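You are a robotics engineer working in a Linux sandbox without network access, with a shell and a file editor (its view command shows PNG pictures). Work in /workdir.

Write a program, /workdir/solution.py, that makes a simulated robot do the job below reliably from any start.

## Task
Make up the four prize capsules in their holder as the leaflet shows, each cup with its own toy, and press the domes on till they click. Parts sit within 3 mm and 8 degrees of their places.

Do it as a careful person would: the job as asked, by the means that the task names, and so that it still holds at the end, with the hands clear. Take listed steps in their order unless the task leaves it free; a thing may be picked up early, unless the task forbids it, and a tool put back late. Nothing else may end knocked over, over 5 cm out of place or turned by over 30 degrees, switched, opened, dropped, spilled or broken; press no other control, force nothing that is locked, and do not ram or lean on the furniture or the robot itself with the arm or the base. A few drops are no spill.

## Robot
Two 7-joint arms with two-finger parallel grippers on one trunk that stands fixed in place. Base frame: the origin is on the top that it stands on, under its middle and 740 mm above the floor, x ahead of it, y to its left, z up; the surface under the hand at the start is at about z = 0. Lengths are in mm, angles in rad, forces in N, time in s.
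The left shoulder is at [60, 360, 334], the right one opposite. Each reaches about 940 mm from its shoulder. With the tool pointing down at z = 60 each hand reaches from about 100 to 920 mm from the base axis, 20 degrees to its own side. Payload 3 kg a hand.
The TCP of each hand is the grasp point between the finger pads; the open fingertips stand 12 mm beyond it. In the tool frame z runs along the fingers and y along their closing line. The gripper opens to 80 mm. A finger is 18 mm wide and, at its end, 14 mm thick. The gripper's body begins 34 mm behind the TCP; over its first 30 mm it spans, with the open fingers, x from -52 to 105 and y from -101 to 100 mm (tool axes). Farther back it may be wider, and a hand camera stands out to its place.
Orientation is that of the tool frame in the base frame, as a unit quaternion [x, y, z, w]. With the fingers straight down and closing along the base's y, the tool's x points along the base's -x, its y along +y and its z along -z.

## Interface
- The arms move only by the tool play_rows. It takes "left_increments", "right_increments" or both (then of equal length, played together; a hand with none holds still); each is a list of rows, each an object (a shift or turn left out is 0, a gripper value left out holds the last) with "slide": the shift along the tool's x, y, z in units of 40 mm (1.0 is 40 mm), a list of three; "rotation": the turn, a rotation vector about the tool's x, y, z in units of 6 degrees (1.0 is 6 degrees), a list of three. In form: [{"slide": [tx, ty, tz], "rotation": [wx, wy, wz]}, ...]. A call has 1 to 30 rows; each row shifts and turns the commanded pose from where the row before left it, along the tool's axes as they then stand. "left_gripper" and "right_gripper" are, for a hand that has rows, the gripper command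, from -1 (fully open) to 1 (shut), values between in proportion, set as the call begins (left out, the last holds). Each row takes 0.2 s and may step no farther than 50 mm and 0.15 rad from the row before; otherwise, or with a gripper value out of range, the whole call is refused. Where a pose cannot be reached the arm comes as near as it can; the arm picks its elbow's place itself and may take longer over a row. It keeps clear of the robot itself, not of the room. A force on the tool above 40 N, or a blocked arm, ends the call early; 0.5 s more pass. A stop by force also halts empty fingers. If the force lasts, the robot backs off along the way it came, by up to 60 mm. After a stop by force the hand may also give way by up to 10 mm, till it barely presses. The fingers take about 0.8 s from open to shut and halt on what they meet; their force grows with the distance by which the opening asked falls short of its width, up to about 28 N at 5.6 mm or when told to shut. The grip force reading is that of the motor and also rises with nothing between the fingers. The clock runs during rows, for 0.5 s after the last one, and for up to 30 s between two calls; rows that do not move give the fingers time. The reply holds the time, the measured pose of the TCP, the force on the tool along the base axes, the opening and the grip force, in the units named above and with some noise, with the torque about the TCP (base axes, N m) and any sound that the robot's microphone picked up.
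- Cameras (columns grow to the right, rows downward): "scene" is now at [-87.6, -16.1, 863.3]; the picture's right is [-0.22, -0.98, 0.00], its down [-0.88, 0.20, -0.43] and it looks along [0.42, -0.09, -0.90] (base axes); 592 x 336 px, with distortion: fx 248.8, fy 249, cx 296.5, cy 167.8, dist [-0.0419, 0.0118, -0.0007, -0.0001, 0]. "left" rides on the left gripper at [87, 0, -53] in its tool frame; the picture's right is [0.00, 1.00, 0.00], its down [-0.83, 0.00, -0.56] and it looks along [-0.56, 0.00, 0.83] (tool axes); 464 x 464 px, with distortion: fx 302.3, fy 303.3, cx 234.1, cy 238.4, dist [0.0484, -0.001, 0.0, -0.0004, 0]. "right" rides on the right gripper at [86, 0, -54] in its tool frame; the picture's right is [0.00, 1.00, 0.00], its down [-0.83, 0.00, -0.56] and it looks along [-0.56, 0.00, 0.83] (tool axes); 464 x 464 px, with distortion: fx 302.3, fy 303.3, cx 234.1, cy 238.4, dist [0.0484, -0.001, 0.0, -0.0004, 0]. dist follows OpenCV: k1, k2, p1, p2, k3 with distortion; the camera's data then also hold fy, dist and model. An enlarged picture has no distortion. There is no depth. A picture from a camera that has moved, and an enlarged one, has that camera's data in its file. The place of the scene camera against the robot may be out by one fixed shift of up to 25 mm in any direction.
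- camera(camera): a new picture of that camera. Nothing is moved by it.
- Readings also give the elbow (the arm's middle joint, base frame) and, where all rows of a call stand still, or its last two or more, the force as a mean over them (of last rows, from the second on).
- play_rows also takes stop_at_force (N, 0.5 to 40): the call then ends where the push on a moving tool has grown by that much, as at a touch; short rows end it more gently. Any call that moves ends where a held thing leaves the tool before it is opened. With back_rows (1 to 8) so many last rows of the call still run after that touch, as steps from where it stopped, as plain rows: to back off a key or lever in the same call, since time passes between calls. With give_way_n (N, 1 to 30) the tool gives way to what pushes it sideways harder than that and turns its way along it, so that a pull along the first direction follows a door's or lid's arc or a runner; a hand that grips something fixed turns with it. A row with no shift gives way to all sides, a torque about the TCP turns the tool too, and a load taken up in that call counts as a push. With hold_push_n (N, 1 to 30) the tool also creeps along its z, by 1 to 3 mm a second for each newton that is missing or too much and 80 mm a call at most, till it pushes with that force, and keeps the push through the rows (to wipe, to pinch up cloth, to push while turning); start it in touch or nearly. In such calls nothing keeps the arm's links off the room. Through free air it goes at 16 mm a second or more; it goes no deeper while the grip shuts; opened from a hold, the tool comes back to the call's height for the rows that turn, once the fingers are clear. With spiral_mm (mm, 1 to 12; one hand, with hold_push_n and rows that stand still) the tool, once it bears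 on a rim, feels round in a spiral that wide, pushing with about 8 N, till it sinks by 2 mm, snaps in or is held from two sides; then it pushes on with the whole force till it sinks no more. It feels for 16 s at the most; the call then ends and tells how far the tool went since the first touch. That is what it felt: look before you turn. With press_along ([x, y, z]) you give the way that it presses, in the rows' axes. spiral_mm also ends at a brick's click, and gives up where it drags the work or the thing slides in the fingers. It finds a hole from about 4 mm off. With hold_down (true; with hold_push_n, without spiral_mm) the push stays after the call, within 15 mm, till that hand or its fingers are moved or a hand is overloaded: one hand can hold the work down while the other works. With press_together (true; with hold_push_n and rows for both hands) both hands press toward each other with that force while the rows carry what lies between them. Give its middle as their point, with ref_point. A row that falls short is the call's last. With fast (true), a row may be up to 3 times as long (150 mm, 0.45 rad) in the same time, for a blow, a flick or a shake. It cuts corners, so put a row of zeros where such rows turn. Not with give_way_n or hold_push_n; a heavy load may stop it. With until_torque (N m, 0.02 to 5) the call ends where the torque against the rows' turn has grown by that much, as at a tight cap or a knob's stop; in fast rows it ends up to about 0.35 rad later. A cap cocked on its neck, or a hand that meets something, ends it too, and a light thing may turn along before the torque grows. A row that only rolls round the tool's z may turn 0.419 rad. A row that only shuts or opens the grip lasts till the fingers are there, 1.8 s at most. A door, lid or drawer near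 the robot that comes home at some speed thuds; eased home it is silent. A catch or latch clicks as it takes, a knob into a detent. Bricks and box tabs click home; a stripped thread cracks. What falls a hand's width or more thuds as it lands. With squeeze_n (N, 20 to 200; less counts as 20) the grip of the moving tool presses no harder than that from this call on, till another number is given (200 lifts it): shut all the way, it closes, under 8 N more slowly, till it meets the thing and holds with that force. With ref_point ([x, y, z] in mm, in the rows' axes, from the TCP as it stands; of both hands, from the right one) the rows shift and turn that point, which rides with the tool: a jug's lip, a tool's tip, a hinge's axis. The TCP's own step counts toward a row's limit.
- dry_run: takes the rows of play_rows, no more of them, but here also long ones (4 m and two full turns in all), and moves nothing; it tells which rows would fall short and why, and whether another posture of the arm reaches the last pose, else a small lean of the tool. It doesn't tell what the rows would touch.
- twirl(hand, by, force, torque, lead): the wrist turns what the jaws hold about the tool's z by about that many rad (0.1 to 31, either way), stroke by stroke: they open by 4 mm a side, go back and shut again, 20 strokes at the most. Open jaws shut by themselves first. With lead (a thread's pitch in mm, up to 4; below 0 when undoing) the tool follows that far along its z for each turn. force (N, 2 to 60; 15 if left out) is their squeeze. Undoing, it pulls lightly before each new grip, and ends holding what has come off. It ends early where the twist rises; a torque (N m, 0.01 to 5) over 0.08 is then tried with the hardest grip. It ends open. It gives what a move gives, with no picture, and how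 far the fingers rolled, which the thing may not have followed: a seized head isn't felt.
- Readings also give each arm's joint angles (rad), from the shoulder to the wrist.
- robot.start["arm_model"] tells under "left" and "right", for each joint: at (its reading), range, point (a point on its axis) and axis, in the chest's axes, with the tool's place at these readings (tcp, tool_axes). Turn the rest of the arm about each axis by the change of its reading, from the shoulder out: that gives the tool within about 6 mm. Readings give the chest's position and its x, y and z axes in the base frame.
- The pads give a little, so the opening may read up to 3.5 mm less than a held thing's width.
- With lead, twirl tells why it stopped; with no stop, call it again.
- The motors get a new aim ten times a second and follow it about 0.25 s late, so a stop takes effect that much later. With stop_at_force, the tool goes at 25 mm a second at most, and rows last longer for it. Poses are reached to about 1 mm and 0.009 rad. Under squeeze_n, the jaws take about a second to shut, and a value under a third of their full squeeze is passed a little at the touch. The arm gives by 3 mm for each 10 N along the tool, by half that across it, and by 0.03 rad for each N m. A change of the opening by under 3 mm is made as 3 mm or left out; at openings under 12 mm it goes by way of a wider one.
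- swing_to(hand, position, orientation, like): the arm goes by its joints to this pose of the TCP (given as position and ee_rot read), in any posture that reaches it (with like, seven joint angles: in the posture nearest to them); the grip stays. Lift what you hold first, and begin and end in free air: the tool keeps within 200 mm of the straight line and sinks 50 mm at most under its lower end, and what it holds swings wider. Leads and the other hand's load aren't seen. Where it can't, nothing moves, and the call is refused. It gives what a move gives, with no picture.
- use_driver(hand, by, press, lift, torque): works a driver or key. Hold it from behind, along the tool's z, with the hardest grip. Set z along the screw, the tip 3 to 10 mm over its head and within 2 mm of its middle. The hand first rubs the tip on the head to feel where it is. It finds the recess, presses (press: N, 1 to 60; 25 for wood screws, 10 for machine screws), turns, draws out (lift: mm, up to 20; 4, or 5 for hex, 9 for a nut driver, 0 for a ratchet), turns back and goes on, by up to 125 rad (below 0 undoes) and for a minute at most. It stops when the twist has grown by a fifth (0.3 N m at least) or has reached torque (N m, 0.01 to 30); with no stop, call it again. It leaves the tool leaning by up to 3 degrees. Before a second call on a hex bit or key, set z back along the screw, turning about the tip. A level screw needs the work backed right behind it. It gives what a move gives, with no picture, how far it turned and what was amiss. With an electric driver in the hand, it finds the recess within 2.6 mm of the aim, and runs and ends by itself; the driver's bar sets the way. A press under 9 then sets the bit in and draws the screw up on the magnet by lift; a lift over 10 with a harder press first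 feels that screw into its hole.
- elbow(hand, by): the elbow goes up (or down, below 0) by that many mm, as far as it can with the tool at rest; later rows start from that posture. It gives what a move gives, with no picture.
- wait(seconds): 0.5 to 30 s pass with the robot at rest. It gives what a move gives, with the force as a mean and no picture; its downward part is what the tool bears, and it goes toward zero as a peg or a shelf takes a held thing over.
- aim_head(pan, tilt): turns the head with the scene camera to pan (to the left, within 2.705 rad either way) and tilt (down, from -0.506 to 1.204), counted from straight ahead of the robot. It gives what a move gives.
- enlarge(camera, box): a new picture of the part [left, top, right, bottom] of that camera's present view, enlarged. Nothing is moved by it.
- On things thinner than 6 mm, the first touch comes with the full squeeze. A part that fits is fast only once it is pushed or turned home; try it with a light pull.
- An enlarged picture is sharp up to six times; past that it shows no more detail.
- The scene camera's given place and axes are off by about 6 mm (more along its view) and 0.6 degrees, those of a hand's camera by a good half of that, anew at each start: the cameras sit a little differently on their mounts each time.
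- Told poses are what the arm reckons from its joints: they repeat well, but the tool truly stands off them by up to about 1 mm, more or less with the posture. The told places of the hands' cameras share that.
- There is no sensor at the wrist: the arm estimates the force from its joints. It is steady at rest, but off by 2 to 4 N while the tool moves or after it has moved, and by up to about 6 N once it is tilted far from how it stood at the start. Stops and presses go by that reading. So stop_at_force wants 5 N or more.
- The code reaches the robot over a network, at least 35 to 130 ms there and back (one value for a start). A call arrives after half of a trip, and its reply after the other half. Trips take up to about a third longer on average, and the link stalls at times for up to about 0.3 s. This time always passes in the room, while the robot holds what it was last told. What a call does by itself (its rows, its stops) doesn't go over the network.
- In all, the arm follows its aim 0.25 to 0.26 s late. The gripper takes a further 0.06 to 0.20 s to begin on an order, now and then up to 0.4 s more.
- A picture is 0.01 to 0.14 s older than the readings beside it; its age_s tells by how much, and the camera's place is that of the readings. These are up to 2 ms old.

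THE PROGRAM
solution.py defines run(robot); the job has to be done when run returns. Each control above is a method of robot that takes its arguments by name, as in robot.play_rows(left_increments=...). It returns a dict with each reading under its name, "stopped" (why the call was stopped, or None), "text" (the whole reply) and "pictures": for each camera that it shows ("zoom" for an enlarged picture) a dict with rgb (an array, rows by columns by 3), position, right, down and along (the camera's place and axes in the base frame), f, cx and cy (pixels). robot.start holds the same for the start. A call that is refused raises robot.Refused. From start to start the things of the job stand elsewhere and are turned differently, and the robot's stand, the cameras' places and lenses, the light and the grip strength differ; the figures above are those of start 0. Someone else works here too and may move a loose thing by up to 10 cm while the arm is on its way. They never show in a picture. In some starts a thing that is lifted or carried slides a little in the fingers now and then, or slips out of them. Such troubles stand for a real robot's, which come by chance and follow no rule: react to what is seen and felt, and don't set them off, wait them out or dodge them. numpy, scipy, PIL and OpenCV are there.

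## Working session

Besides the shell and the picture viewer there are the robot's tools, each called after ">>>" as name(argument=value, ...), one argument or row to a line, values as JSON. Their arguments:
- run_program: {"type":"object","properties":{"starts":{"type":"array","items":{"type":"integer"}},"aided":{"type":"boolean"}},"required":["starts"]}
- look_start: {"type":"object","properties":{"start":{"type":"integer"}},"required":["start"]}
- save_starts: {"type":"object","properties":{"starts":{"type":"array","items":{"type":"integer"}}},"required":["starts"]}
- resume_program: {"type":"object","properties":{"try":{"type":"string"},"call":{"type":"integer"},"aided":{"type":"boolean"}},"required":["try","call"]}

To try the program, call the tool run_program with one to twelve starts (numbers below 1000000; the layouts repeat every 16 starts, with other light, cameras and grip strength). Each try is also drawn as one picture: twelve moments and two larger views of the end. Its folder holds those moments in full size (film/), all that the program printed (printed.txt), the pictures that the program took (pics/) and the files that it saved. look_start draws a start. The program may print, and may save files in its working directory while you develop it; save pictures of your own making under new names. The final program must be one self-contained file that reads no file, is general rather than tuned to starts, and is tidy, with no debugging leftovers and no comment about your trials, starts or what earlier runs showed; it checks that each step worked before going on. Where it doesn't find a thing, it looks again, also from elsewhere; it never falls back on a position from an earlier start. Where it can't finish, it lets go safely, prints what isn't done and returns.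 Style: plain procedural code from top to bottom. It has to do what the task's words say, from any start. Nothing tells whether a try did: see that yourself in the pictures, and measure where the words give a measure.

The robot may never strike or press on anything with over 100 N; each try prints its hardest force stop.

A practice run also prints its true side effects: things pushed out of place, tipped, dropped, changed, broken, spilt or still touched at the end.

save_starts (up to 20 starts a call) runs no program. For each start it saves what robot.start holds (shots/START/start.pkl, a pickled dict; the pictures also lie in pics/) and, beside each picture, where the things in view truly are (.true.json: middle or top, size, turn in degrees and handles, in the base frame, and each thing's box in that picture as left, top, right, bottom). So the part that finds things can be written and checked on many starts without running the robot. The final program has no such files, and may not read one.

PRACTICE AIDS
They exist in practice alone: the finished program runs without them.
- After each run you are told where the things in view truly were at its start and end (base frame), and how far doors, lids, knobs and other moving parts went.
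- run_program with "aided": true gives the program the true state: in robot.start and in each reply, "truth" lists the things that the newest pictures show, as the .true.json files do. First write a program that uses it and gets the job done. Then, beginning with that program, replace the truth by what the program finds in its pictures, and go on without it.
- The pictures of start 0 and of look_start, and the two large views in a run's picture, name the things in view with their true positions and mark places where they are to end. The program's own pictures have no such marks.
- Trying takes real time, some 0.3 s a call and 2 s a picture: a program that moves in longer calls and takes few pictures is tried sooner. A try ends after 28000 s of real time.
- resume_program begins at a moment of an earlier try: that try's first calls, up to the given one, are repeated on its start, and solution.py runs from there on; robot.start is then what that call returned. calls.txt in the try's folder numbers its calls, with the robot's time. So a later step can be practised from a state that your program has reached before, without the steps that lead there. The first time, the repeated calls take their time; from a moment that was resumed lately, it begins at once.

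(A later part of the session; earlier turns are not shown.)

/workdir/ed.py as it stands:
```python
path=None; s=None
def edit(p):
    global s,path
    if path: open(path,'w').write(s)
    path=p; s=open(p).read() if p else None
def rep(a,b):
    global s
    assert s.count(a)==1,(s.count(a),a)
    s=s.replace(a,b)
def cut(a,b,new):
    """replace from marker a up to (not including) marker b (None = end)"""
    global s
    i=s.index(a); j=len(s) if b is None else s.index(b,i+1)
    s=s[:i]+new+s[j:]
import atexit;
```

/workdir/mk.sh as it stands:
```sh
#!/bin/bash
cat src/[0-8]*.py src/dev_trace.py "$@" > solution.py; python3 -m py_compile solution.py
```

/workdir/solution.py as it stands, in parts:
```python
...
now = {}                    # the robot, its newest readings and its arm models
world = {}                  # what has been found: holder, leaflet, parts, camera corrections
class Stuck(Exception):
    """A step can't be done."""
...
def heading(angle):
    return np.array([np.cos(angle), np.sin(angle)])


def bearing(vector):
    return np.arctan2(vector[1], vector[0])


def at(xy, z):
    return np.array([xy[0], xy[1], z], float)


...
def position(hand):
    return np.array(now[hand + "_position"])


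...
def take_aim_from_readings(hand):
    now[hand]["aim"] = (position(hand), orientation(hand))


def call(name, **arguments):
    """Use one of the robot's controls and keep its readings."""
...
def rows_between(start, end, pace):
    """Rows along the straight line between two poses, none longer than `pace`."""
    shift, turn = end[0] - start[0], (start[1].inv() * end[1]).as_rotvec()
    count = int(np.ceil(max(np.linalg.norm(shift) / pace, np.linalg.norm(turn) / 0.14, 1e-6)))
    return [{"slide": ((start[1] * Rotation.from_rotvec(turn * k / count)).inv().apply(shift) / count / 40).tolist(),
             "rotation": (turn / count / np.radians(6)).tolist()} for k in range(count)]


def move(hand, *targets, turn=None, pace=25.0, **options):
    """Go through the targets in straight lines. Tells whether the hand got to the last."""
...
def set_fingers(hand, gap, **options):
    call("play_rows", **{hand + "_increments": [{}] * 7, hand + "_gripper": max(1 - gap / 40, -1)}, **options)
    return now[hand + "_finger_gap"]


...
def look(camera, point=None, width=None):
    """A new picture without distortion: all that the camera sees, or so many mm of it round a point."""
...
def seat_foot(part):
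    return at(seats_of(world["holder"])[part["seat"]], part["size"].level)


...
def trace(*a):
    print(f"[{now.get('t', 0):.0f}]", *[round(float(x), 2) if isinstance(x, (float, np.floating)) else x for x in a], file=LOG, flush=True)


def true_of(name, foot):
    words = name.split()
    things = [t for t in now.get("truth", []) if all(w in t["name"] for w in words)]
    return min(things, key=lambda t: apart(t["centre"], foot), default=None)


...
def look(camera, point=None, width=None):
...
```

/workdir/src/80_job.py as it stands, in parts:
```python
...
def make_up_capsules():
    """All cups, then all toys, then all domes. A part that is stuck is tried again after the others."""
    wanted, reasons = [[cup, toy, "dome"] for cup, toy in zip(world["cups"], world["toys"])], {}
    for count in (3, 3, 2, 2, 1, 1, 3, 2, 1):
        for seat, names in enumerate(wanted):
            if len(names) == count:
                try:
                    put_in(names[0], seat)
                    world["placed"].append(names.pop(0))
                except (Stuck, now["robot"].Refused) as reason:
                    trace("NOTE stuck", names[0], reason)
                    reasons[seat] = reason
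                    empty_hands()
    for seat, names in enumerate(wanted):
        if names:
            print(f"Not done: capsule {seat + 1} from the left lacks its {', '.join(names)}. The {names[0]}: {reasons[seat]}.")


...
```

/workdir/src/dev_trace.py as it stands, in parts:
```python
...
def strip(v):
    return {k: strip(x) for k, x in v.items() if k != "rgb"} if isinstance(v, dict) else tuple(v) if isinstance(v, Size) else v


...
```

>>> run_program(
  starts=[26,33,34,38,39,41,42,43,44,45,46,47],
  aided=true,
)

```text
start 26: the program ran to its end; ended at 541 s after 396 calls; force stops 0; side effects: none; picture: runs/049_start26/film.png
truly, at the start (base frame, mm): pink capsule cup middle [257.0, 98.0, 13.0], turned -170.0 degrees; toy doll middle [469.0, -59.0, 16.0], turned -37.0 degrees; blue capsule cup middle [320.0, 425.0, 13.0], turned -54.0 degrees; toy cat middle [456.0, 64.0, 18.0], turned -99.0 degrees; orange capsule cup middle [436.0, 255.0, 13.0], turned 116.0 degrees; toy chick middle [422.0, -129.0, 16.0], turned -62.0 degrees; purple capsule cup middle [189.0, 218.0, 13.0], turned 127.0 degrees; toy frog middle [148.0, 38.0, 15.0], turned -135.0 degrees; clear capsule dome middle [425.0, -420.0, 16.0], turned 149.0 degrees; clear capsule dome middle [173.0, -211.0, 16.0], turned 71.0 degrees; clear capsule dome middle [267.0, -167.0, 16.0], turned -180.0 degrees; clear capsule dome middle [269.0, -301.0, 16.0], turned 69.0 degrees; capsule leaflet middle [623.0, -8.0, 133.0], turned -88.0 degrees; gift box leaflet middle [901.0, 330.0, 133.0], turned 90.0 degrees
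truly, at the end (base frame, mm): pink capsule cup middle [340.0, 90.0, 25.0], turned -170.0 degrees; toy doll middle [339.0, 90.0, 32.0], turned -90.0 degrees; blue capsule cup middle [340.0, 10.0, 25.0], turned 81.0 degrees; toy cat middle [339.0, 10.0, 34.0], turned -89.0 degrees; orange capsule cup middle [340.0, -70.0, 25.0], turned 102.0 degrees; toy chick middle [339.0, -71.0, 32.0], turned -90.0 degrees; purple capsule cup middle [340.0, -150.0, 25.0], turned 115.0 degrees; toy frog middle [341.0, -150.0, 31.0], turned -89.0 degrees; clear capsule dome middle [340.0, -150.0, 50.0], turned -166.0 degrees; clear capsule dome middle [340.0, 10.0, 50.0], turned 130.0 degrees; clear capsule dome middle [340.0, 90.0, 50.0], turned -136.0 degrees; clear capsule dome middle [340.0, -70.0, 50.0], turned 70.0 degrees

start 33: the program ran to its end; ended at 547 s after 385 calls; force stops 0; side effects: none; picture: runs/049_start33/film.png
truly, at the start (base frame, mm): pink capsule cup middle [233.0, 306.0, 13.0], turned 98.0 degrees; toy doll middle [262.0, -239.0, 16.0], turned 16.0 degrees; blue capsule cup middle [210.0, 135.0, 13.0], turned -11.0 degrees; toy cat middle [176.0, -242.0, 18.0], turned 148.0 degrees; orange capsule cup middle [445.0, -29.0, 13.0], turned -89.0 degrees; toy chick middle [367.0, -490.0, 16.0], turned -82.0 degrees; purple capsule cup middle [210.0, -93.0, 13.0], turned 52.0 degrees; toy frog middle [405.0, -182.0, 15.0], turned -104.0 degrees; clear capsule dome middle [428.0, -462.0, 16.0], turned -180.0 degrees; clear capsule dome middle [284.0, -431.0, 16.0], turned 121.0 degrees; clear capsule dome middle [395.0, -591.0, 16.0], turned -163.0 degrees; capsule leaflet middle [619.0, -154.0, 133.0], turned -89.0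 degrees
truly, at the end (base frame, mm): pink capsule cup middle [339.0, -10.0, 25.0], turned -7.0 degrees; toy doll middle [340.0, -10.0, 32.0], turned -90.0 degrees; blue capsule cup middle [340.0, -89.0, 25.0], turned -27.0 degrees; toy cat middle [341.0, -89.0, 34.0], turned -90.0 degrees; orange capsule cup middle [340.0, -169.0, 25.0], turned -104.0 degrees; toy chick middle [340.0, -170.0, 32.0], turned -90.0 degrees; purple capsule cup middle [340.0, -249.0, 25.0], turned 81.0 degrees; toy frog middle [340.0, -249.0, 31.0], turned -90.0 degrees; clear capsule dome middle [339.0, -10.0, 50.0], turned 41.0 degrees; clear capsule dome middle [340.0, -169.0, 50.0], turned -90.0 degrees; clear capsule dome middle [340.0, -89.0, 50.0], turned -14.0 degrees; clear capsule dome middle [340.0, -249.0, 50.0], turned -119.0 degrees

start 34: the program ran to its end; ended at 534 s after 383 calls; force stops 0; side effects: none; picture: runs/049_start34/film.png
truly, at the start (base frame, mm): pink capsule cup middle [413.0, 207.0, 13.0], turned 65.0 degrees; toy doll middle [412.0, -326.0, 16.0], turned -104.0 degrees; blue capsule cup middle [484.0, 336.0, 13.0], turned -51.0 degrees; toy cat middle [473.0, 81.0, 18.0], turned 173.0 degrees; orange capsule cup middle [241.0, 124.0, 13.0], turned -25.0 degrees; toy chick middle [222.0, -39.0, 16.0], turned 14.0 degrees; purple capsule cup middle [283.0, 261.0, 13.0], turned -164.0 degrees; toy frog middle [481.0, 134.0, 15.0], turned 174.0 degrees; clear capsule dome middle [262.0, -409.0, 16.0], turned 126.0 degrees; clear capsule dome middle [175.0, -198.0, 16.0], turned 146.0 degrees; clear capsule dome middle [448.0, -25.0, 16.0], turned -136.0 degrees; clear capsule dome middle [406.0, -538.0, 16.0],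 turned 43.0 degrees; capsule leaflet middle [632.0, -27.0, 133.0], turned -88.0 degrees; gift box leaflet middle [901.0, 280.0, 133.0], turned 90.0 degrees
truly, at the end (base frame, mm): pink capsule cup middle [340.0, 40.0, 25.0], turned 95.0 degrees; toy doll middle [341.0, 40.0, 32.0], turned -90.0 degrees; blue capsule cup middle [339.0, -40.0, 25.0], turned -51.0 degrees; toy cat middle [340.0, -40.0, 34.0], turned -89.0 degrees; orange capsule cup middle [339.0, -120.0, 25.0], turned -40.0 degrees; toy chick middle [339.0, -120.0, 32.0], turned -91.0 degrees; purple capsule cup middle [340.0, -200.0, 25.0], turned -149.0 degrees; toy frog middle [341.0, -200.0, 31.0], turned -90.0 degrees; clear capsule dome middle [339.0, -120.0, 50.0], turned -10.0 degrees; clear capsule dome middle [339.0, -40.0, 50.0], turned -168.0 degrees; clear capsule dome middle [340.0, 40.0, 50.0], turned -151.0 degrees; clear capsule dome middle [340.0, -200.0, 50.0], turned 88.0 degrees

start 38: the program ran to its end; ended at 561 s after 400 calls; force stops 0; side effects: none; picture: runs/049_start38/film.png
truly, at the start (base frame, mm): pink capsule cup middle [377.0, 467.0, 13.0], turned 85.0 degrees; toy doll middle [435.0, 416.0, 16.0], turned 0.0 degrees; blue capsule cup middle [432.0, 145.0, 13.0], turned -102.0 degrees; toy cat middle [226.0, 79.0, 18.0], turned -76.0 degrees; orange capsule cup middle [150.0, 227.0, 13.0], turned 35.0 degrees; toy chick middle [410.0, 349.0, 16.0], turned 172.0 degrees; purple capsule cup middle [246.0, 299.0, 13.0], turned 111.0 degrees; toy frog middle [250.0, -82.0, 15.0], turned 38.0 degrees; clear capsule dome middle [246.0, 192.0, 16.0], turned -79.0 degrees; clear capsule dome middle [157.0, -221.0, 16.0],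 turned 148.0 degrees; clear capsule dome middle [434.0, -230.0, 16.0], turned -76.0 degrees; clear capsule dome middle [115.0, -72.0, 16.0], turned 58.0 degrees; capsule leaflet middle [638.0, 183.0, 133.0], turned -85.0 degrees
truly, at the end (base frame, mm): pink capsule cup middle [339.0, 290.0, 25.0], turned 24.0 degrees; toy doll middle [339.0, 291.0, 32.0], turned -90.0 degrees; blue capsule cup middle [340.0, 210.0, 25.0], turned -88.0 degrees; toy cat middle [340.0, 210.0, 34.0], turned -90.0 degrees; orange capsule cup middle [340.0, 129.0, 25.0], turned -69.0 degrees; toy chick middle [341.0, 129.0, 32.0], turned -91.0 degrees; purple capsule cup middle [340.0, 50.0, 25.0], turned 21.0 degrees; toy frog middle [340.0, 50.0, 31.0], turned -91.0 degrees; clear capsule dome middle [339.0, 290.0, 50.0], turned -64.0 degrees; clear capsule dome middle [340.0, 129.0, 50.0], turned -106.0 degrees; clear capsule dome middle [340.0, 50.0, 50.0], turned -1.0 degrees; clear capsule dome middle [340.0, 210.0, 50.0], turned -167.0 degrees; dish cloth middle [551.0, -699.0, 41.0], its own corners [[393.0, -854.0, 41.0], [695.0, -857.0, 42.0], [704.0, -553.0, 41.0], [401.0, -551.0, 41.0]], 100% lying open

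start 39: the program ran to its end; ended at 510 s after 366 calls; force stops 0; side effects: none; picture: runs/049_start39/film.png
truly, at the start (base frame, mm): pink capsule cup middle [283.0, 445.0, 13.0], turned -3.0 degrees; toy doll middle [212.0, 161.0, 16.0], turned 22.0 degrees; blue capsule cup middle [449.0, 266.0, 13.0], turned -116.0 degrees; toy cat middle [245.0, -6.0, 18.0], turned -66.0 degrees; orange capsule cup middle [453.0, 88.0, 13.0], turned 87.0 degrees; toy chick middle [245.0, 66.0, 16.0], turned 149.0 degrees; purple capsule cup middle [194.0, 247.0, 13.0], turned 5.0 degrees; toy frog middle [90.0, -152.0, 15.0], turned 35.0 degrees; clear capsule dome middle [340.0, -482.0, 16.0], turned 24.0 degrees; clear capsule dome middle [284.0, -253.0, 16.0], turned -170.0 degrees; clear capsule dome middle [465.0, -270.0, 16.0], turned -32.0 degrees; clear capsule dome middle [259.0, -104.0, 16.0], turned 56.0 degrees; capsule leaflet middle [635.0, -38.0, 133.0], turned -85.0 degrees; gift box leaflet middle [901.0, 330.0, 133.0], turned 90.0 degrees
truly, at the end (base frame, mm): pink capsule cup middle [340.0, 90.0, 25.0], turned -153.0 degrees; toy doll middle [341.0, 90.0, 32.0], turned -91.0 degrees; blue capsule cup middle [341.0, 10.0, 25.0], turned 174.0 degrees; toy cat middle [341.0, 10.0, 34.0], turned -90.0 degrees; orange capsule cup middle [340.0, -70.0, 25.0], turned 65.0 degrees; toy chick middle [341.0, -71.0, 32.0], turned -91.0 degrees; purple capsule cup middle [340.0, -150.0, 25.0], turned -69.0 degrees; toy frog middle [340.0, -151.0, 31.0], turned -90.0 degrees; clear capsule dome middle [340.0, -150.0, 50.0], turned 84.0 degrees; clear capsule dome middle [341.0, 10.0, 50.0], turned 145.0 degrees; clear capsule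 dome middle [340.0, -70.0, 50.0], turned -47.0 degrees; clear capsule dome middle [340.0, 90.0, 50.0], turned 86.0 degrees

start 41: the program ran to its end; ended at 556 s after 408 calls; force stops 0; side effects: none; picture: runs/049_start41/film.png
truly, at the start (base frame, mm): pink capsule cup middle [436.0, 61.0, 13.0], turned 119.0 degrees; toy doll middle [87.0, 92.0, 16.0], turned 72.0 degrees; blue capsule cup middle [304.0, 311.0, 13.0], turned -158.0 degrees; toy cat middle [140.0, 227.0, 18.0], turned 57.0 degrees; orange capsule cup middle [211.0, 64.0, 13.0], turned -5.0 degrees; toy chick middle [273.0, -108.0, 16.0], turned -46.0 degrees; purple capsule cup middle [219.0, 150.0, 13.0], turned -95.0 degrees; toy frog middle [186.0, -166.0, 15.0], turned 89.0 degrees; clear capsule dome middle [430.0, -20.0, 16.0], turned -80.0 degrees; clear capsule dome middle [311.0, -425.0, 16.0], turned 156.0 degrees; clear capsule dome middle [434.0, -104.0, 16.0], turned 5.0 degrees; clear capsule dome middle [323.0, -294.0, 16.0], turned 140.0 degrees; capsule leaflet middle [600.0, -58.0, 133.0], turned -90.0 degrees
truly, at the end (base frame, mm): pink capsule cup middle [340.0, 91.0, 25.0], turned 118.0 degrees; toy doll middle [340.0, 91.0, 32.0], turned -90.0 degrees; blue capsule cup middle [340.0, 11.0, 25.0], turned -128.0 degrees; toy cat middle [340.0, 10.0, 34.0], turned -90.0 degrees; orange capsule cup middle [340.0, -70.0, 25.0], turned -20.0 degrees; toy chick middle [340.0, -70.0, 32.0], turned -91.0 degrees; purple capsule cup middle [340.0, -149.0, 25.0], turned -111.0 degrees; toy frog middle [339.0, -150.0, 31.0], turned -90.0 degrees; clear capsule dome middle [340.0, 91.0, 50.0], turned 160.0 degrees; clear capsule dome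 middle [340.0, -149.0, 50.0], turned -168.0 degrees; clear capsule dome middle [340.0, 11.0, 50.0], turned -100.0 degrees; clear capsule dome middle [340.0, -70.0, 50.0], turned -174.0 degrees

start 42: the program ran to its end; ended at 497 s after 365 calls; force stops 0; side effects: none; picture: runs/049_start42/film.png
truly, at the start (base frame, mm): pink capsule cup middle [257.0, 98.0, 13.0], turned -170.0 degrees; toy doll middle [469.0, -59.0, 16.0], turned -37.0 degrees; blue capsule cup middle [320.0, 425.0, 13.0], turned -54.0 degrees; toy cat middle [456.0, 64.0, 18.0], turned -99.0 degrees; orange capsule cup middle [436.0, 255.0, 13.0], turned 116.0 degrees; toy chick middle [422.0, -129.0, 16.0], turned -62.0 degrees; purple capsule cup middle [189.0, 218.0, 13.0], turned 127.0 degrees; toy frog middle [148.0, 38.0, 15.0], turned -135.0 degrees; clear capsule dome middle [425.0, -420.0, 16.0], turned 149.0 degrees; clear capsule dome middle [173.0, -211.0, 16.0], turned 71.0 degrees; clear capsule dome middle [267.0, -167.0, 16.0], turned -180.0 degrees; clear capsule dome middle [269.0, -301.0, 16.0], turned 69.0 degrees; capsule leaflet middle [623.0, -8.0, 133.0], turned -88.0 degrees; gift box leaflet middle [901.0, 330.0, 133.0], turned 90.0 degrees
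truly, at the end (base frame, mm): pink capsule cup middle [340.0, 90.0, 25.0], turned -170.0 degrees; toy doll middle [339.0, 90.0, 32.0], turned -90.0 degrees; blue capsule cup middle [340.0, 10.0, 25.0], turned 81.0 degrees; toy cat middle [340.0, 10.0, 34.0], turned -90.0 degrees; orange capsule cup middle [340.0, -70.0, 25.0], turned 93.0 degrees; toy chick middle [340.0, -70.0, 32.0], turned -91.0 degrees; purple capsule cup middle [340.0, -150.0, 25.0], turned 66.0 degrees; toy frog middle [341.0, -152.0, 31.0], turned -91.0 degrees; clear capsule dome middle [340.0, -150.0, 50.0], turned -168.0 degrees; clear capsule dome middle [340.0, 10.0, 50.0], turned 129.0 degrees; clear capsule dome middle [340.0, 90.0, 50.0], turned -135.0 degrees; clear capsule dome middle [340.0, -70.0, 50.0], turned 69.0 degrees

start 43: the program ran to its end; ended at 528 s after 373 calls; force stops 0; side effects: none; picture: runs/049_start43/film.png
truly, at the start (base frame, mm): pink capsule cup middle [423.0, 281.0, 13.0], turned -76.0 degrees; toy doll middle [333.0, -154.0, 16.0], turned 162.0 degrees; blue capsule cup middle [433.0, 142.0, 13.0], turned -175.0 degrees; toy cat middle [473.0, 37.0, 18.0], turned -103.0 degrees; orange capsule cup middle [44.0, 148.0, 13.0], turned 172.0 degrees; toy chick middle [204.0, 173.0, 16.0], turned -58.0 degrees; purple capsule cup middle [511.0, 379.0, 13.0], turned 102.0 degrees; toy frog middle [450.0, -31.0, 15.0], turned -83.0 degrees; clear capsule dome middle [209.0, 58.0, 16.0], turned -41.0 degrees; clear capsule dome middle [255.0, -274.0, 16.0], turned 118.0 degrees; clear capsule dome middle [404.0, -189.0, 16.0], turned 42.0 degrees; clear capsule dome middle [117.0, -177.0, 16.0], turned 58.0 degrees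; capsule leaflet middle [621.0, -46.0, 133.0], turned -95.0 degrees; gift box leaflet middle [901.0, 430.0, 133.0], turned 90.0 degrees
truly, at the end (base frame, mm): pink capsule cup middle [339.0, 190.0, 25.0], turned -47.0 degrees; toy doll middle [340.0, 190.0, 32.0], turned -90.0 degrees; blue capsule cup middle [339.0, 110.0, 25.0], turned -99.0 degrees; toy cat middle [339.0, 109.0, 34.0], turned -90.0 degrees; orange capsule cup middle [341.0, 30.0, 25.0], turned 7.0 degrees; toy chick middle [340.0, 30.0, 32.0], turned -91.0 degrees; purple capsule cup middle [340.0, -50.0, 25.0], turned 87.0 degrees; toy frog middle [341.0, -50.0, 31.0], turned -91.0 degrees; clear capsule dome middle [339.0, 190.0, 50.0], turned -26.0 degrees; clear capsule dome middle [340.0, -50.0, 50.0], turned -168.0 degrees; clear capsule dome middle [339.0, 110.0, 50.0], turned 102.0 degrees; clear capsule dome middle [341.0, 30.0, 50.0], turned 118.0 degrees; dish cloth middle [551.0, -799.0, 41.0], its own corners [[392.0, -954.0, 41.0], [695.0, -957.0, 42.0], [703.0, -653.0, 41.0], [401.0, -651.0, 41.0]], 100% lying open

start 44: the program ran to its end; ended at 527 s after 386 calls; force stops 0; side effects: none; picture: runs/049_start44/film.png
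truly, at the start (base frame, mm): pink capsule cup middle [241.0, 226.0, 13.0], turned -121.0 degrees; toy doll middle [253.0, -387.0, 16.0], turned 116.0 degrees; blue capsule cup middle [336.0, 318.0, 13.0], turned 21.0 degrees; toy cat middle [432.0, -223.0, 18.0], turned 48.0 degrees; orange capsule cup middle [435.0, 86.0, 13.0], turned 164.0 degrees; toy chick middle [264.0, -124.0, 16.0], turned -76.0 degrees; purple capsule cup middle [110.0, 47.0, 13.0], turned 175.0 degrees; toy frog middle [185.0, -26.0, 15.0], turned -153.0 degrees; clear capsule dome middle [455.0, -288.0, 16.0], turned 75.0 degrees; clear capsule dome middle [435.0, -114.0, 16.0], turned -67.0 degrees; clear capsule dome middle [160.0, -190.0, 16.0], turned 21.0 degrees; capsule leaflet middle [630.0, -213.0, 133.0], turned -91.0 degrees
truly, at the end (base frame, mm): pink capsule cup middle [340.0, -10.0, 25.0], turned 180.0 degrees; toy doll middle [340.0, -10.0, 32.0], turned -90.0 degrees; blue capsule cup middle [340.0, -91.0, 25.0], turned 66.0 degrees; toy cat middle [340.0, -91.0, 34.0], turned -90.0 degrees; orange capsule cup middle [339.0, -170.0, 25.0], turned 164.0 degrees; toy chick middle [340.0, -170.0, 32.0], turned -92.0 degrees; purple capsule cup middle [341.0, -250.0, 25.0], turned -110.0 degrees; toy frog middle [341.0, -250.0, 31.0], turned -90.0 degrees; clear capsule dome middle [339.0, -170.0, 50.0], turned 31.0 degrees; clear capsule dome middle [341.0, -250.0, 50.0], turned -23.0 degrees; clear capsule dome middle [340.0, -10.0, 50.0], turned 52.0 degrees; clear capsule dome middle [340.0, -91.0, 50.0], turned 65.0 degrees

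start 45: the program ran to its end; ended at 779 s after 521 calls; force stops 0; side effects: none; picture: runs/049_start45/film.png
truly, at the start (base frame, mm): pink capsule cup middle [81.0, 93.0, 13.0], turned -43.0 degrees; toy doll middle [318.0, -171.0, 16.0], turned 13.0 degrees; blue capsule cup middle [444.0, 70.0, 13.0], turned -176.0 degrees; toy cat middle [518.0, 377.0, 18.0], turned -159.0 degrees; orange capsule cup middle [433.0, 288.0, 13.0], turned 9.0 degrees; toy chick middle [408.0, 150.0, 16.0], turned -121.0 degrees; toy frog middle [234.0, 263.0, 15.0], turned 78.0 degrees; clear capsule dome middle [425.0, -132.0, 16.0], turned -140.0 degrees; clear capsule dome middle [185.0, -147.0, 16.0], turned 89.0 degrees; clear capsule dome middle [153.0, -53.0, 16.0], turned 27.0 degrees; clear capsule dome middle [359.0, -323.0, 16.0], turned -132.0 degrees; capsule leaflet middle [625.0, 97.0, 133.0], turned -83.0 degrees
truly, at the end (base frame, mm): pink capsule cup middle [340.0, 189.0, 25.0], turned -120.0 degrees; toy doll middle [340.0, 189.0, 32.0], turned -90.0 degrees; blue capsule cup middle [340.0, 110.0, 25.0], turned -161.0 degrees; toy cat middle [340.0, 109.0, 34.0], turned -90.0 degrees; orange capsule cup middle [340.0, 30.0, 25.0], turned 54.0 degrees; toy chick middle [339.0, 30.0, 32.0], turned -90.0 degrees; purple capsule cup middle [340.0, -50.0, 25.0], turned 141.0 degrees; toy frog middle [341.0, -50.0, 31.0], turned -91.0 degrees; clear capsule dome middle [340.0, 110.0, 50.0], turned -100.0 degrees; clear capsule dome middle [340.0, 30.0, 50.0], turned 133.0 degrees; clear capsule dome middle [340.0, 189.0, 50.0], turned 42.0 degrees; clear capsule dome middle [340.0, -50.0, 50.0], turned -72.0 degrees; dish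 cloth middle [551.0, -799.0, 41.0], its own corners [[392.0, -954.0, 41.0], [695.0, -957.0, 42.0], [703.0, -653.0, 41.0], [401.0, -651.0, 41.0]], 100% lying open

start 46: the program ran to its end; ended at 558 s after 391 calls; force stops 0; side effects: none; picture: runs/049_start46/film.png
truly, at the start (base frame, mm): pink capsule cup middle [434.0, 397.0, 13.0], turned 24.0 degrees; toy doll middle [253.0, 74.0, 16.0], turned 46.0 degrees; blue capsule cup middle [134.0, 115.0, 13.0], turned -17.0 degrees; toy cat middle [421.0, -197.0, 18.0], turned 151.0 degrees; orange capsule cup middle [69.0, 217.0, 13.0], turned -150.0 degrees; toy chick middle [233.0, -138.0, 16.0], turned -104.0 degrees; purple capsule cup middle [471.0, 305.0, 13.0], turned 128.0 degrees; toy frog middle [183.0, -90.0, 15.0], turned -168.0 degrees; clear capsule dome middle [183.0, -209.0, 16.0], turned 71.0 degrees; clear capsule dome middle [275.0, -468.0, 16.0], turned 178.0 degrees; clear capsule dome middle [434.0, -33.0, 16.0], turned -105.0 degrees; clear capsule dome middle [391.0, -345.0, 16.0], turned -81.0 degrees; capsule leaflet middle [616.0, 7.0, 133.0], turned -101.0 degrees; gift box leaflet middle [901.0, 330.0, 133.0], turned 90.0 degrees
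truly, at the end (base frame, mm): pink capsule cup middle [340.0, 90.0, 25.0], turned 24.0 degrees; toy doll middle [340.0, 89.0, 32.0], turned -91.0 degrees; blue capsule cup middle [341.0, 10.0, 25.0], turned -47.0 degrees; toy cat middle [341.0, 10.0, 34.0], turned -90.0 degrees; orange capsule cup middle [340.0, -71.0, 25.0], turned 157.0 degrees; toy chick middle [340.0, -71.0, 32.0], turned -91.0 degrees; purple capsule cup middle [340.0, -150.0, 25.0], turned 127.0 degrees; toy frog middle [340.0, -150.0, 31.0], turned -91.0 degrees; clear capsule dome middle [341.0, 10.0, 50.0], turned 131.0 degrees; clear capsule dome middle [340.0, -150.0, 50.0], turned -46.0 degrees; clear capsule dome middle [340.0, 90.0, 50.0], turned 13.0 degrees; clear capsule dome middle [340.0, -71.0, 50.0], turned -6.0 degrees

start 47: the program ran to its end; ended at 555 s after 399 calls; force stops 0; side effects: none; picture: runs/049_start47/film.png
truly, at the start (base frame, mm): pink capsule cup middle [399.0, 330.0, 13.0], turned -4.0 degrees; toy doll middle [425.0, 107.0, 16.0], turned -68.0 degrees; blue capsule cup middle [92.0, 183.0, 13.0], turned 76.0 degrees; toy cat middle [397.0, 402.0, 18.0], turned -30.0 degrees; orange capsule cup middle [208.0, 142.0, 13.0], turned 81.0 degrees; toy chick middle [264.0, 35.0, 16.0], turned -99.0 degrees; purple capsule cup middle [189.0, 278.0, 13.0], turned 106.0 degrees; toy frog middle [438.0, 238.0, 15.0], turned 78.0 degrees; clear capsule dome middle [428.0, 5.0, 16.0], turned 66.0 degrees; clear capsule dome middle [251.0, -258.0, 16.0], turned -152.0 degrees; clear capsule dome middle [390.0, -211.0, 16.0], turned -116.0 degrees; clear capsule dome middle [248.0, -392.0, 16.0], turned -59.0 degrees; capsule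 leaflet middle [599.0, 13.0, 133.0], turned -91.0 degrees
truly, at the end (base frame, mm): pink capsule cup middle [340.0, 190.0, 25.0], turned -4.0 degrees; toy doll middle [341.0, 190.0, 32.0], turned -90.0 degrees; blue capsule cup middle [340.0, 110.0, 25.0], turned 46.0 degrees; toy cat middle [341.0, 109.0, 34.0], turned -89.0 degrees; orange capsule cup middle [340.0, 30.0, 25.0], turned 66.0 degrees; toy chick middle [341.0, 30.0, 32.0], turned -91.0 degrees; purple capsule cup middle [340.0, -50.0, 25.0], turned 52.0 degrees; toy frog middle [340.0, -50.0, 31.0], turned -88.0 degrees; clear capsule dome middle [340.0, 190.0, 50.0], turned 80.0 degrees; clear capsule dome middle [340.0, 30.0, 50.0], turned -92.0 degrees; clear capsule dome middle [340.0, 110.0, 50.0], turned 169.0 degrees; clear capsule dome middle [340.0, -50.0, 50.0], turned 150.0 degrees; dish cloth middle [551.0, -799.0, 41.0], its own corners [[393.0, -954.0, 41.0], [696.0, -957.0, 42.0], [704.0, -653.0, 41.0], [401.0, -651.0, 41.0]], 100% lying open
```

```bash
cd /workdir && python3 sm.py 049
```

```text
## runs/049_start26 
[113] STOPPED play_rows  4 (left hand):   <blue cup 1 >
[168] STOPPED swing_to stopped (right hand): the held thing left the tool  <purple cup 3 >
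[168] LOST purple cup [188.8  219.38   1.  ] None ('stopped (right hand): the held thing left the tool  <purple cup 3 >
[324] SET RIGHT frog 0.14 [-3.11  1.19  0.  ] 68.99  <frog 3 >
cup 0.3 dol 0.8/0 dom 0.3 | cup 0.2 cat 1.0/1 dom 0.2 | cup 0.2 chi 1.6/0 dom 0.2 | cup 0.3 fro 0.8/1 dom 0.3 [541]
## runs/049_start33 
[290] SET RIGHT frog 0.28 [-1.74  2.24 -0.  ] 37.8  <frog 3 >
[317] BRING OUT dome left 0.42 16 5.54 [ 196.  -388.5    0. ]
cup 1.1 dol 0.2/0 dom 1.1 | cup 0.8 cat 1.2/0 dom 0.8 | cup 0.8 chi 0.2/0 dom 0.8 | cup 0.8 fro 0.8/0 dom 0.8 [547]
## runs/049_start34 
[313] SET RIGHT frog 0.01 [0.19 1.43 0.  ] -7.59  <frog 3 >
cup 0.6 dol 0.5/0 dom 0.6 | cup 1.3 cat 0.3/1 dom 1.3 | cup 1.0 chi 1.0/-1 dom 1.0 | cup 0.2 fro 1.2/0 dom 0.2 [534]
## runs/049_start38 
[312] SET RIGHT frog -0.49 [4.16 1.71 0.  ] -67.7  <frog 3 >
cup 0.4 dol 1.0/0 dom 0.4 | cup 0.5 cat 0.5/0 dom 0.5 | cup 1.1 chi 1.7/-1 dom 1.1 | cup 0.1 fro 0.1/-1 dom 0.1 [561]
## runs/049_start39 
[476] held (3, 0.1) 0.0 [-0.07  0.19 -0.02] [-0.53  0.03] 0.49  <dome 3 >
cup 0.1 dol 0.9/-1 dom 0.1 | cup 1.1 cat 1.1/0 dom 1.1 | cup 0.3 chi 1.6/-1 dom 0.3 | cup 0.4 fro 1.1/0 dom 0.4 [510]
## runs/049_start41 
[192] refused  <cat 1 >
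[196] BRING OUT cat right 0.42 4 27.2 [139.27 227.28   0.  ]
[497] STOPPED swing_to stopped (right hand): the held thing left the tool  <dome 3 >
[497] LOST dome [ 310.24 -425.13   -0.57] None ('stopped (right hand): the held thing left the tool  <dome 3 >
cup 0.9 dol 0.9/0 dom 0.9 | cup 0.6 cat 0.6/0 dom 0.6 | cup 0.5 chi 0.5/-1 dom 0.5 | cup 0.7 fro 1.5/0 dom 0.7 [556]
## runs/049_start42 
[107] held (3, 0.1) 0.73 [ 3.81 -0.64 -2.08] [0.81 0.69] 0.62  <blue cup 1 >
[134] STOPPED play_rows  4 (left hand): the held thing left the tool  <orange cup 2 >
[288] SET RIGHT frog 0.19 [-7.1   1.69 -0.  ] 76.59  <frog 3 >
[465] held (3, 0.1) 0.0 [ 0.83 -0.05  1.68] [-1.3  -0.76] 0.42  <dome 3 >
cup 0.2 dol 1.2/0 dom 0.2 | cup 0.2 cat 0.2/0 dom 0.2 | cup 0.2 chi 0.2/-1 dom 0.2 | cup 0.2 fro 2.2/-1 dom 0.2 [497]
## runs/049_start43 
[109] route None  <orange cup 2 >
[109] route None  <orange cup 2 >
[109] route None  <orange cup 2 >
[109] route None  <orange cup 2 >
[109] route None  <orange cup 2 >
[109] route None  <orange cup 2 >
[318] SET RIGHT frog 0.29 [-2.63 -0.34  0.  ] -82.55  <frog 3 >
cup 1.8 dol 0.8/0 dom 1.8 | cup 1.4 cat 1.8/0 dom 1.4 | cup 1.0 chi 0.1/-1 dom 1.0 | cup 0.4 fro 1.4/-1 dom 0.4 [528]
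## runs/049_start44 
[303] SET RIGHT frog 0.13 [1.98 0.95 0.  ] -64.24  <frog 3 >
cup 0.6 dol 0.6/0 dom 0.6 | cup 1.6 cat 1.6/0 dom 1.6 | cup 1.3 chi 0.6/-2 dom 1.3 | cup 0.9 fro 0.9/0 dom 0.9 [527]
## runs/049_start45 
[84] STOPPED swing_to stopped (right hand): the held thing left the tool  <pink cup 0 >
[84] LOST pink cup [80.53 92.63  0.31] None ('stopped (right hand): the held thing left the tool  <pink cup 0 >
[117] held (3, 0.1) 0.73 [ 2.03  0.43 -0.94] [-0.58  0.28] 0.69  <pink cup 0 >
[360] STOPPED swing_to stopped (right hand): the held thing left the tool  <frog 3 >
[360] LOST frog [233.41 263.81   0.  ] -11.9 ('stopped (right hand): the held thing left the tool  <frog 3 >
[383] POSE frog [276.7  290.26   0.  ] None [(0.34, array([  88., -114.])), (0.48, array([  96., -115.])), (0.58, array([84., 65.]  <frog 3 >
[442] POSE frog [275.62 402.74   0.  ] None [(0.46, array([ 0., -7.])), (1.29, array([ 122., -295.])), (1.47, array([180.,  23.]))  <frog 3 >
[465] refused  <frog 3 >
[465] refused  <frog 3 >
[465] LOST frog [277.34 403.1    0.  ] -84.7 (None, 23.3, array([335.2, 345.6, 153. ])) | err [ -63.66   58.1  -119.  ] tilt 21 ya  <frog 3 >
[509] POSE frog [380.91 382.6    0.  ] None [(0.55, array([ 0., -8.])), (1.19, array([ 124., -114.])), (1.24, array([180.,  31.]))  <frog 3 >
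[543] SET RIGHT frog 1.16 [-1.21  1.03 -0.  ] 49.62  <frog 3 >
cup 0.3 dol 0.3/0 dom 0.3 | cup 1.2 cat 0.2/0 dom 1.2 | cup 1.3 chi 1.2/0 dom 1.3 | cup 1.5 fro 2.3/-1 dom 1.5 [779]
## runs/049_start46 
[124] BRING OUT orange cup right 0.3 3 9.17 [ 67.  214.5   0. ]
cup 0.8 dol 0.8/-1 dom 0.8 | cup 0.8 cat 0.8/0 dom 0.8 | cup 0.6 chi 0.6/-1 dom 0.6 | cup 0.5 fro 0.5/-1 dom 0.5 [558]
## runs/049_start47 
[140] BRING OUT purple cup right 0.42 4 26.73 [193. 282.   0.]
[325] SET RIGHT frog -1.71 [-1.   -1.14 -0.  ] -41.24  <frog 3 >
cup 0.7 dol 1.2/0 dom 0.7 | cup 0.7 cat 2.0/1 dom 0.7 | cup 0.7 chi 1.3/-1 dom 0.7 | cup 0.7 fro 0.7/2 dom 0.7 [555]
```

```bash
cd /workdir && ls runs | tail -3 && python3 -m py_compile solution.py; awk -F'[][]' '($2>=128 && $2<=140) || ($2>=270 && $2<=312) || ($2>=460)' runs/049_start42/trace.txt | grep -v "route\|swing\|press" | cut -c1-165
```

```text
049_start45
049_start46
049_start47
[128] gripped 49.3 [ 0.1  -0.72  0.  ]
[132] under seat [-0.18  0.18  0.  ] 0.53
[132] held (3, 0.1) 0.73 [-0.12  0.09  0.05] [-0.25 -0.32] 1.0
[132] over orange cup [340.02 -69.66  48.98] None 0 | err [ 0.02 -0.66 -0.02] tilt 0
[134] STOPPED play_rows stopped in row 4 (left hand): the held thing left the tool; the commanded pose is now the measured one
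[134] line up 0.26 1.28
[134] down [-0.16  0.2  14.28] stopped in row 4 (left hand): the held thing left the tool; the commanded pose is now the measured one 25.2
[271] face frog [148.18  38.02   0.  ] 134.9 True | err [0.18 0.02 0.  ] tilt 0 yaw err -0.1
[274] gripped 23.2 [ 0.5   0.24 -0.3 ]
[278] under seat [-0.01  0.25  0.  ] 0.47
[278] under cup [ 0.42  0.36 -0.  ] 0.82
[278] face frog [ 341.78 -149.31   61.1 ] -179.3 True | err [ 1.78  0.69 -0.9 ] tilt 0 yaw err -0.3
[278] held [-0.04  0.09 -0.  ] 0.52
[278] over frog [ 341.78 -149.31   61.1 ] -179.3 0 | err [ 1.78  0.69 -0.9 ] tilt 0 yaw err -0.3
[279] line up 0.4 0.5
[281] down [ 0.27 -0.18  4.6 ] None 23.2
[287] face frog [ 340.64 -149.82   16.  ] -180.0 False | err [-6.36  2.18  0.  ] tilt 0 yaw err 0.0
[287] ===== frog 3 [ 340.64 -149.82   16.  ]
[288] face frog [ 347.28 -151.47   16.  ] 179.8 True | err [0.28 0.53 0.  ] tilt 0 yaw err -0.2
[288] under seat [-0.22  0.12 -0.  ] 0.46
[288] under cup [ 0.24  0.23 -0.  ] 0.94
[288] sits frog [ 7.1  -1.69  0.  ] 0.19
[288] SET RIGHT frog 0.19 [-7.1   1.69 -0.  ] 76.59
[301] nudged 22.6 [ 0.52  0.27 35.6 ] 0.1
[307] ===== frog 3 [ 347.28 -151.47   16.  ]
[310] face frog [ 340.65 -150.15   16.  ] 178.7 True | err [-0.35  0.85  0.  ] tilt 0 yaw err -0.3
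[310] under seat [-0.1   0.29  0.  ] 0.46
[310] under cup [-0.13  0.52 -0.  ] 1.0
[310] sits frog [ 0.59 -0.61  0.  ] 1.3
[310] ===== dome 0 [ 274.  -166.5    0. ]
[312] sight dome 0.84 [-6.81 -0.69]
[312] band dome [ 267.83 -167.01   -0.  ] None 0.39 | err [ 0.83 -0.01 -0.  ] tilt 0
[460] gripped 46.7 [-0.35  0.81  0.2 ]
[465] line up 0.45 0.08
[465] under cup [0.06 0.01 0.03] 0.92
[465] held (3, 0.1) 0.0 [ 0.83 -0.05  1.68] [-1.3  -0.76] 0.42
[465] over dome [ 340.6  -149.83   54.08] None 0 | err [ 1.6  -0.83  2.08] tilt 0
[467] line up 0.42 -0.12
[468] line up 0.26 -0.12
[469] down [0.18 0.01 5.75] None 51.3
[476] dome on seat [ 1.23 -1.01  0.24] [-0.08 -0.12] 0.57
[490] dome on seat [ 0.79 -0.91 -1.12] [ 0.01 -0.19] 0.78
[492] capsule True [-0.44  0.1  -1.35]
[492] TRUE [('cup', array([-0.17, -0.05, 25.  ]), 66.0, 0), ('frog', array([ 0.83, -2.05, 31.  ]), -91.0, 0), ('dome', array([-0.17, -0.05, 50.  ]), -168.0, 0)]
```

```bash
cd /workdir && awk -F'[][]' '($2>=455 && $2<=480)' runs/049_start45/trace.txt | cut -c1-200; python3 t_err.py 048 049
```

```text
[456] face frog [277.34 403.1    0.  ] -84.7 False | err [1.34 0.1  0.  ] tilt 0 yaw err 0.3
[460] gripped 23.3 [ 0.36  0.2  -0.2 ]
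[461] route 7
[463] swing left [313. 336. 120.] [-0.08 -0.06 -0.28  2.89 -2.27 -0.26 -2.48] [-0.11 -0.07 -0.26  2.9  -2.24 -0.26 -2.52] None
[465] swing left [335. 345. 153.] [-0.65 -0.32  0.31  3.01 -1.95 -0.24 -2.06] [-0.64 -0.32  0.3   3.   -1.96 -0.24 -2.05] None
[465] refused it found no way there; nothing moved
[465] route 2
[465] refused it found no way there; nothing moved
[465] LOST frog [277.34 403.1    0.  ] -84.7 (None, 23.3, array([335.2, 345.6, 153. ])) | err [ -63.66   58.1  -119.  ] tilt 21 yaw err -81.7
[465] route 6
[469] swing left [386. 342. 165.] [-0.22 -0.27 -0.06  2.98 -1.63 -0.09 -2.11] [-0.23 -0.27 -0.06  2.99 -1.6  -0.09 -2.14] None
[470] swing left [409. 350. 153.] [ 0.2  -0.22 -0.43  2.95 -1.31  0.07 -2.18] [ 0.19 -0.22 -0.43  2.95 -1.3   0.07 -2.18] None
[472] swing left [406. 363. 125.] [ 0.62 -0.17 -0.8   2.93 -0.98  0.22 -2.24] [ 0.59 -0.16 -0.77  2.93 -0.97  0.21 -2.24] None
[473] swing left [404. 370. 118.] [ 0.39 -0.13 -0.53  2.94 -0.65  0.23 -2.3 ] [ 0.39 -0.13 -0.53  2.94 -0.64  0.23 -2.3 ] None
[474] swing left [395. 376. 106.] [ 0.16 -0.09 -0.27  2.95 -0.33  0.23 -2.36] [ 0.18 -0.09 -0.28  2.95 -0.34  0.23 -2.35] None
[476] swing left [380. 380.  91.] [-0.06 -0.05 -0.    2.97  0.    0.23 -2.42] [-0.04 -0.05 -0.03  2.97 -0.02  0.23 -2.41] None
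[476] ASIDE [379.8 380.   91.4] [-0.04 -0.05 -0.03  2.97 -0.02  0.23 -2.41] 23.3
doll 23 true at sit [-0.04  0.  ] [0.69 0.42] max 1.4 | meas err [0.17 0.1 ] [0.38 0.51] | told off [ 0.06 -0.02] [0.6  0.38] | final-cup [0.22 0.04] [0.72 0.55] 1.4
cat 23 true at sit [-0.13 -0.09] [0.45 0.41] max 1.4 | meas err [0.05 0.16] [0.37 0.47] | told off [-0.19 -0.18] [0.41 0.38] | final-cup [ 0.09 -0.26] [0.5  0.53] 1.4
chick 23 true at sit [-0.04 -0.09] [0.36 0.28] max 1.0 | meas err [0.09 0.05] [0.3  0.31] | told off [-0.14 -0.17] [0.3  0.31] | final-cup [ 0.   -0.26] [0.66 0.44] 1.4
frog 23 true at sit [0.09 0.09] [0.58 0.5 ] max 1.4 | meas err [-0.02  0.14] [0.42 0.41] | told off [-0.05  0.  ] [0.46 0.34] | final-cup [ 0.17 -0.13] [0.64 0.54] 2.2
```

```bash
cd /workdir && for f in $(grep -l "left the tool" runs/04[89]*/trace.txt); do echo "## $f"; grep "gripped\|left the tool\|^\[[0-9]*\] LOST" $f | grep -B1 -A1 "STOPPED.*left the tool" | grep -v "^--\| swing " | sed 's/stopped.*measured one//' | cut -c1-190; done; grep -h "^\[[0-9]*\] held" runs/04[0789]*/trace.txt | wc -l; grep -h "over " runs/04[0789]*/trace.txt | python3 -c "
import sys,re
for l in sys.stdin:
    m=re.search(r'err \[(.*?)\] tilt (\d+)',l)
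    if m:
        e=[float(x) for x in m[1].split()]
        if abs(e[2])>1.7 or (e[0]**2+e[1]**2)**.5>2.3 or int(m[2])>1: print(l.strip()[:130])
"
```

```text
## runs/048_start26/trace.txt
[99] gripped 48.8 [-0.15  0.31 -0.  ]
[102] STOPPED swing_to 
## runs/049_start26/trace.txt
[164] gripped 48.5 [ 0.46 -0.24  0.1 ]
[168] STOPPED swing_to 
## runs/049_start41/trace.txt
[490] gripped 47.5 [-0.46 -0.21  0.5 ]
[497] STOPPED swing_to 
## runs/049_start42/trace.txt
[128] gripped 49.3 [ 0.1  -0.72  0.  ]
[134] STOPPED play_rows 
[134] down [-0.16  0.2  14.28]  25.2
## runs/049_start45/trace.txt
[78] gripped 49.2 [ 0.16 -0.43  0.1 ]
[84] STOPPED swing_to 
[356] gripped 22.9 [0.2 0.2 0.2]
[360] STOPPED swing_to 
490
[271] over purple cup [ 338.79 -151.82   49.77] None 0 | err [-0.21  0.18  1.77] tilt 0
[70] over pink cup [342.53 -11.36  46.16] None 0 | err [ 2.53 -1.36  0.16] tilt 0
[100] over blue cup [341.12 -91.75  47.84] None 0 | err [ 2.12 -1.75 -0.16] tilt 0
[321] over chick [ 341.82 -268.61   60.6 ] -179.8 0 | err [ 2.82  0.39 -0.4 ] tilt 0 yaw err 0.2
[352] over frog [ 340.31 -349.43   60.9 ] 179.0 0 | err [ 2.31  0.57 -0.1 ] tilt 0 yaw err -0.0
[216] over cat [337.39 -38.57  56.7 ] 178.7 0 | err [-2.61  1.43  2.7 ] tilt 0 yaw err -0.3
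[286] over chick [340.86 130.8   60.4 ] 174.4 0 | err [-0.14  0.8   0.4 ] tilt 3 yaw err 4.4
[105] over blue cup [ 341.3  -188.77   48.27] None 0 | err [0.3  0.23 3.27] tilt 0
[234] over cat [ 341.67 -190.34   56.7 ] 178.8 0 | err [ 0.67 -0.34  3.7 ] tilt 0 yaw err -0.2
[170] over purple cup [ 339.68 -149.81   48.75] None 0 | err [0.68 0.19 1.75] tilt 0
[465] over dome [ 340.6  -149.83   54.08] None 0 | err [ 1.6  -0.83  2.08] tilt 0
```

```bash
cd /workdir && cp -r src src_bak49 && cat > e25.py <<'E'


plain_carry, plain_put_in, DONE, RNG = carry, try_to_put_in, set(), []
RATE = 0.55


def carry(hand, part, drops):
    if not RNG:
        RNG.append(np.random.default_rng(int(abs(world["holder"][0] * 1e6)) % 100000))
    rng, key = RNG[0], (part["name"], part["seat"])
    fresh = key not in DONE
    DONE.add(key)
    if not fresh or rng.random() > RATE:
        return plain_carry(hand, part, drops)
    source = position(hand)
    if not plain_carry(hand, part, drops):
        return False
    end = position(hand)
    way = at(heading(bearing(source - end)), 0)
    d = max(0, rng.uniform(-20, 100))
    move(hand, end + way * d)
    here = position(hand)
    rows = rows_between(now[hand]["aim"], (here - way * min(d, 40), now[hand]["aim"][1]), rng.uniform(10, 35))
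    call("play_rows", **{hand + "_increments": rows + [{}] * 4, hand + "_gripper": 1 - (now[hand + "_finger_gap"] + (7 if part["name"] == "dome" else 3.5)) / 40})
    take_aim_from_readings(hand)
    set_fingers(hand, 0)
    call("wait", seconds=1.5)
    look("scene")
    seen = list(now.get("truth", []))
    look(hand)
    now["truth"] = seen + list(now.get("truth", []))
    t = true_of(part["name"], here)
    trace("DROP", part["name"], part["seat"], (here - seat_foot(part)).round(), "->", t and (np.array(t["centre"]) - at(seat_foot(part), 0)).round(), t and t["tilt"])
    return False


def try_to_put_in(part):
    part["goes"] = part.get("goes", 0) + 1
    if part["goes"] > 6:
        raise Stuck("dev limit")
    return plain_put_in(part)
E
sed -i 's/for count in (3, 3, 2, 2, 1, 1, 3, 2, 1):/for count in ROUNDS:/' src/80_job.py && python3 - <<'E'
from ed import *
edit("src/80_job.py")
rep('for count in ROUNDS:','for count in (3, 3, 2, 2, 1, 1, 3, 2, 1):')
edit(None)
E
./mk.sh e25.py && sed -i 's/for count in (3, 3, 2, 2, 1, 1, 3, 2, 1):/for count in (3, 2, 1):/' solution.py
```

```text
(no output)
```

>>> run_program(
  starts=[23],
  aided=true,
)

```text
start 23: the program ran to its end; ended at 495 s after 393 calls; force stops 0; side effects: none; picture: runs/050_start23/film.png
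truly, at the start (base frame, mm): pink capsule cup middle [283.0, 445.0, 13.0], turned -3.0 degrees; toy doll middle [212.0, 161.0, 16.0], turned 22.0 degrees; blue capsule cup middle [449.0, 266.0, 13.0], turned -116.0 degrees; toy cat middle [245.0, -6.0, 18.0], turned -66.0 degrees; orange capsule cup middle [453.0, 88.0, 13.0], turned 87.0 degrees; toy chick middle [245.0, 66.0, 16.0], turned 149.0 degrees; purple capsule cup middle [194.0, 247.0, 13.0], turned 5.0 degrees; toy frog middle [90.0, -152.0, 15.0], turned 35.0 degrees; clear capsule dome middle [340.0, -482.0, 16.0], turned 24.0 degrees; clear capsule dome middle [284.0, -253.0, 16.0], turned -170.0 degrees; clear capsule dome middle [465.0, -270.0, 16.0], turned -32.0 degrees; clear capsule dome middle [259.0, -104.0, 16.0], turned 56.0 degrees; capsule leaflet middle [635.0, -38.0, 133.0], turned -85.0 degrees
truly, at the end (base frame, mm): pink capsule cup middle [326.0, 160.0, 16.0], turned 117.0 degrees; toy doll middle [212.0, 161.0, 16.0], turned 22.0 degrees; blue capsule cup middle [340.0, 11.0, 25.0], turned -86.0 degrees; toy cat middle [339.0, 11.0, 34.0], turned -93.0 degrees; orange capsule cup middle [341.0, -70.0, 25.0], turned 117.0 degrees; toy chick middle [340.0, -70.0, 32.0], turned -91.0 degrees; purple capsule cup middle [286.0, -70.0, 22.0], turned -85.0 degrees; toy frog middle [90.0, -152.0, 15.0], turned 35.0 degrees; clear capsule dome middle [340.0, -482.0, 16.0], turned 24.0 degrees; clear capsule dome middle [341.0, -70.0, 50.0], turned 145.0 degrees; clear capsule dome middle [465.0, -270.0, 16.0], turned -32.0 degrees; clear capsule dome middle [340.0, 11.0, 50.0], turned 70.0 degrees
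Not done: capsule 1 from the left lacks its pink cup, doll, dome. The pink cup: dev limit.
Not done: capsule 4 from the left lacks its purple cup, frog, dome. The purple cup: dev limit.
```

```bash
cd /workdir && grep -h "DROP\|NOTE stuck" runs/050*/trace.txt | cut -c1-120
```

```text
[91] DROP pink cup 0 [ 1. 46. 58.] -> [-13.  70.  16.] 11
[177] NOTE stuck pink cup dev limit
[256] DROP purple cup 3 [-31.  84.  60.] -> [-51.  74.  23.] 35
[320] NOTE stuck purple cup dev limit
[349] DROP cat 1 [ 0. -0. 67.] -> [ 2.  1. 34.] 0
```

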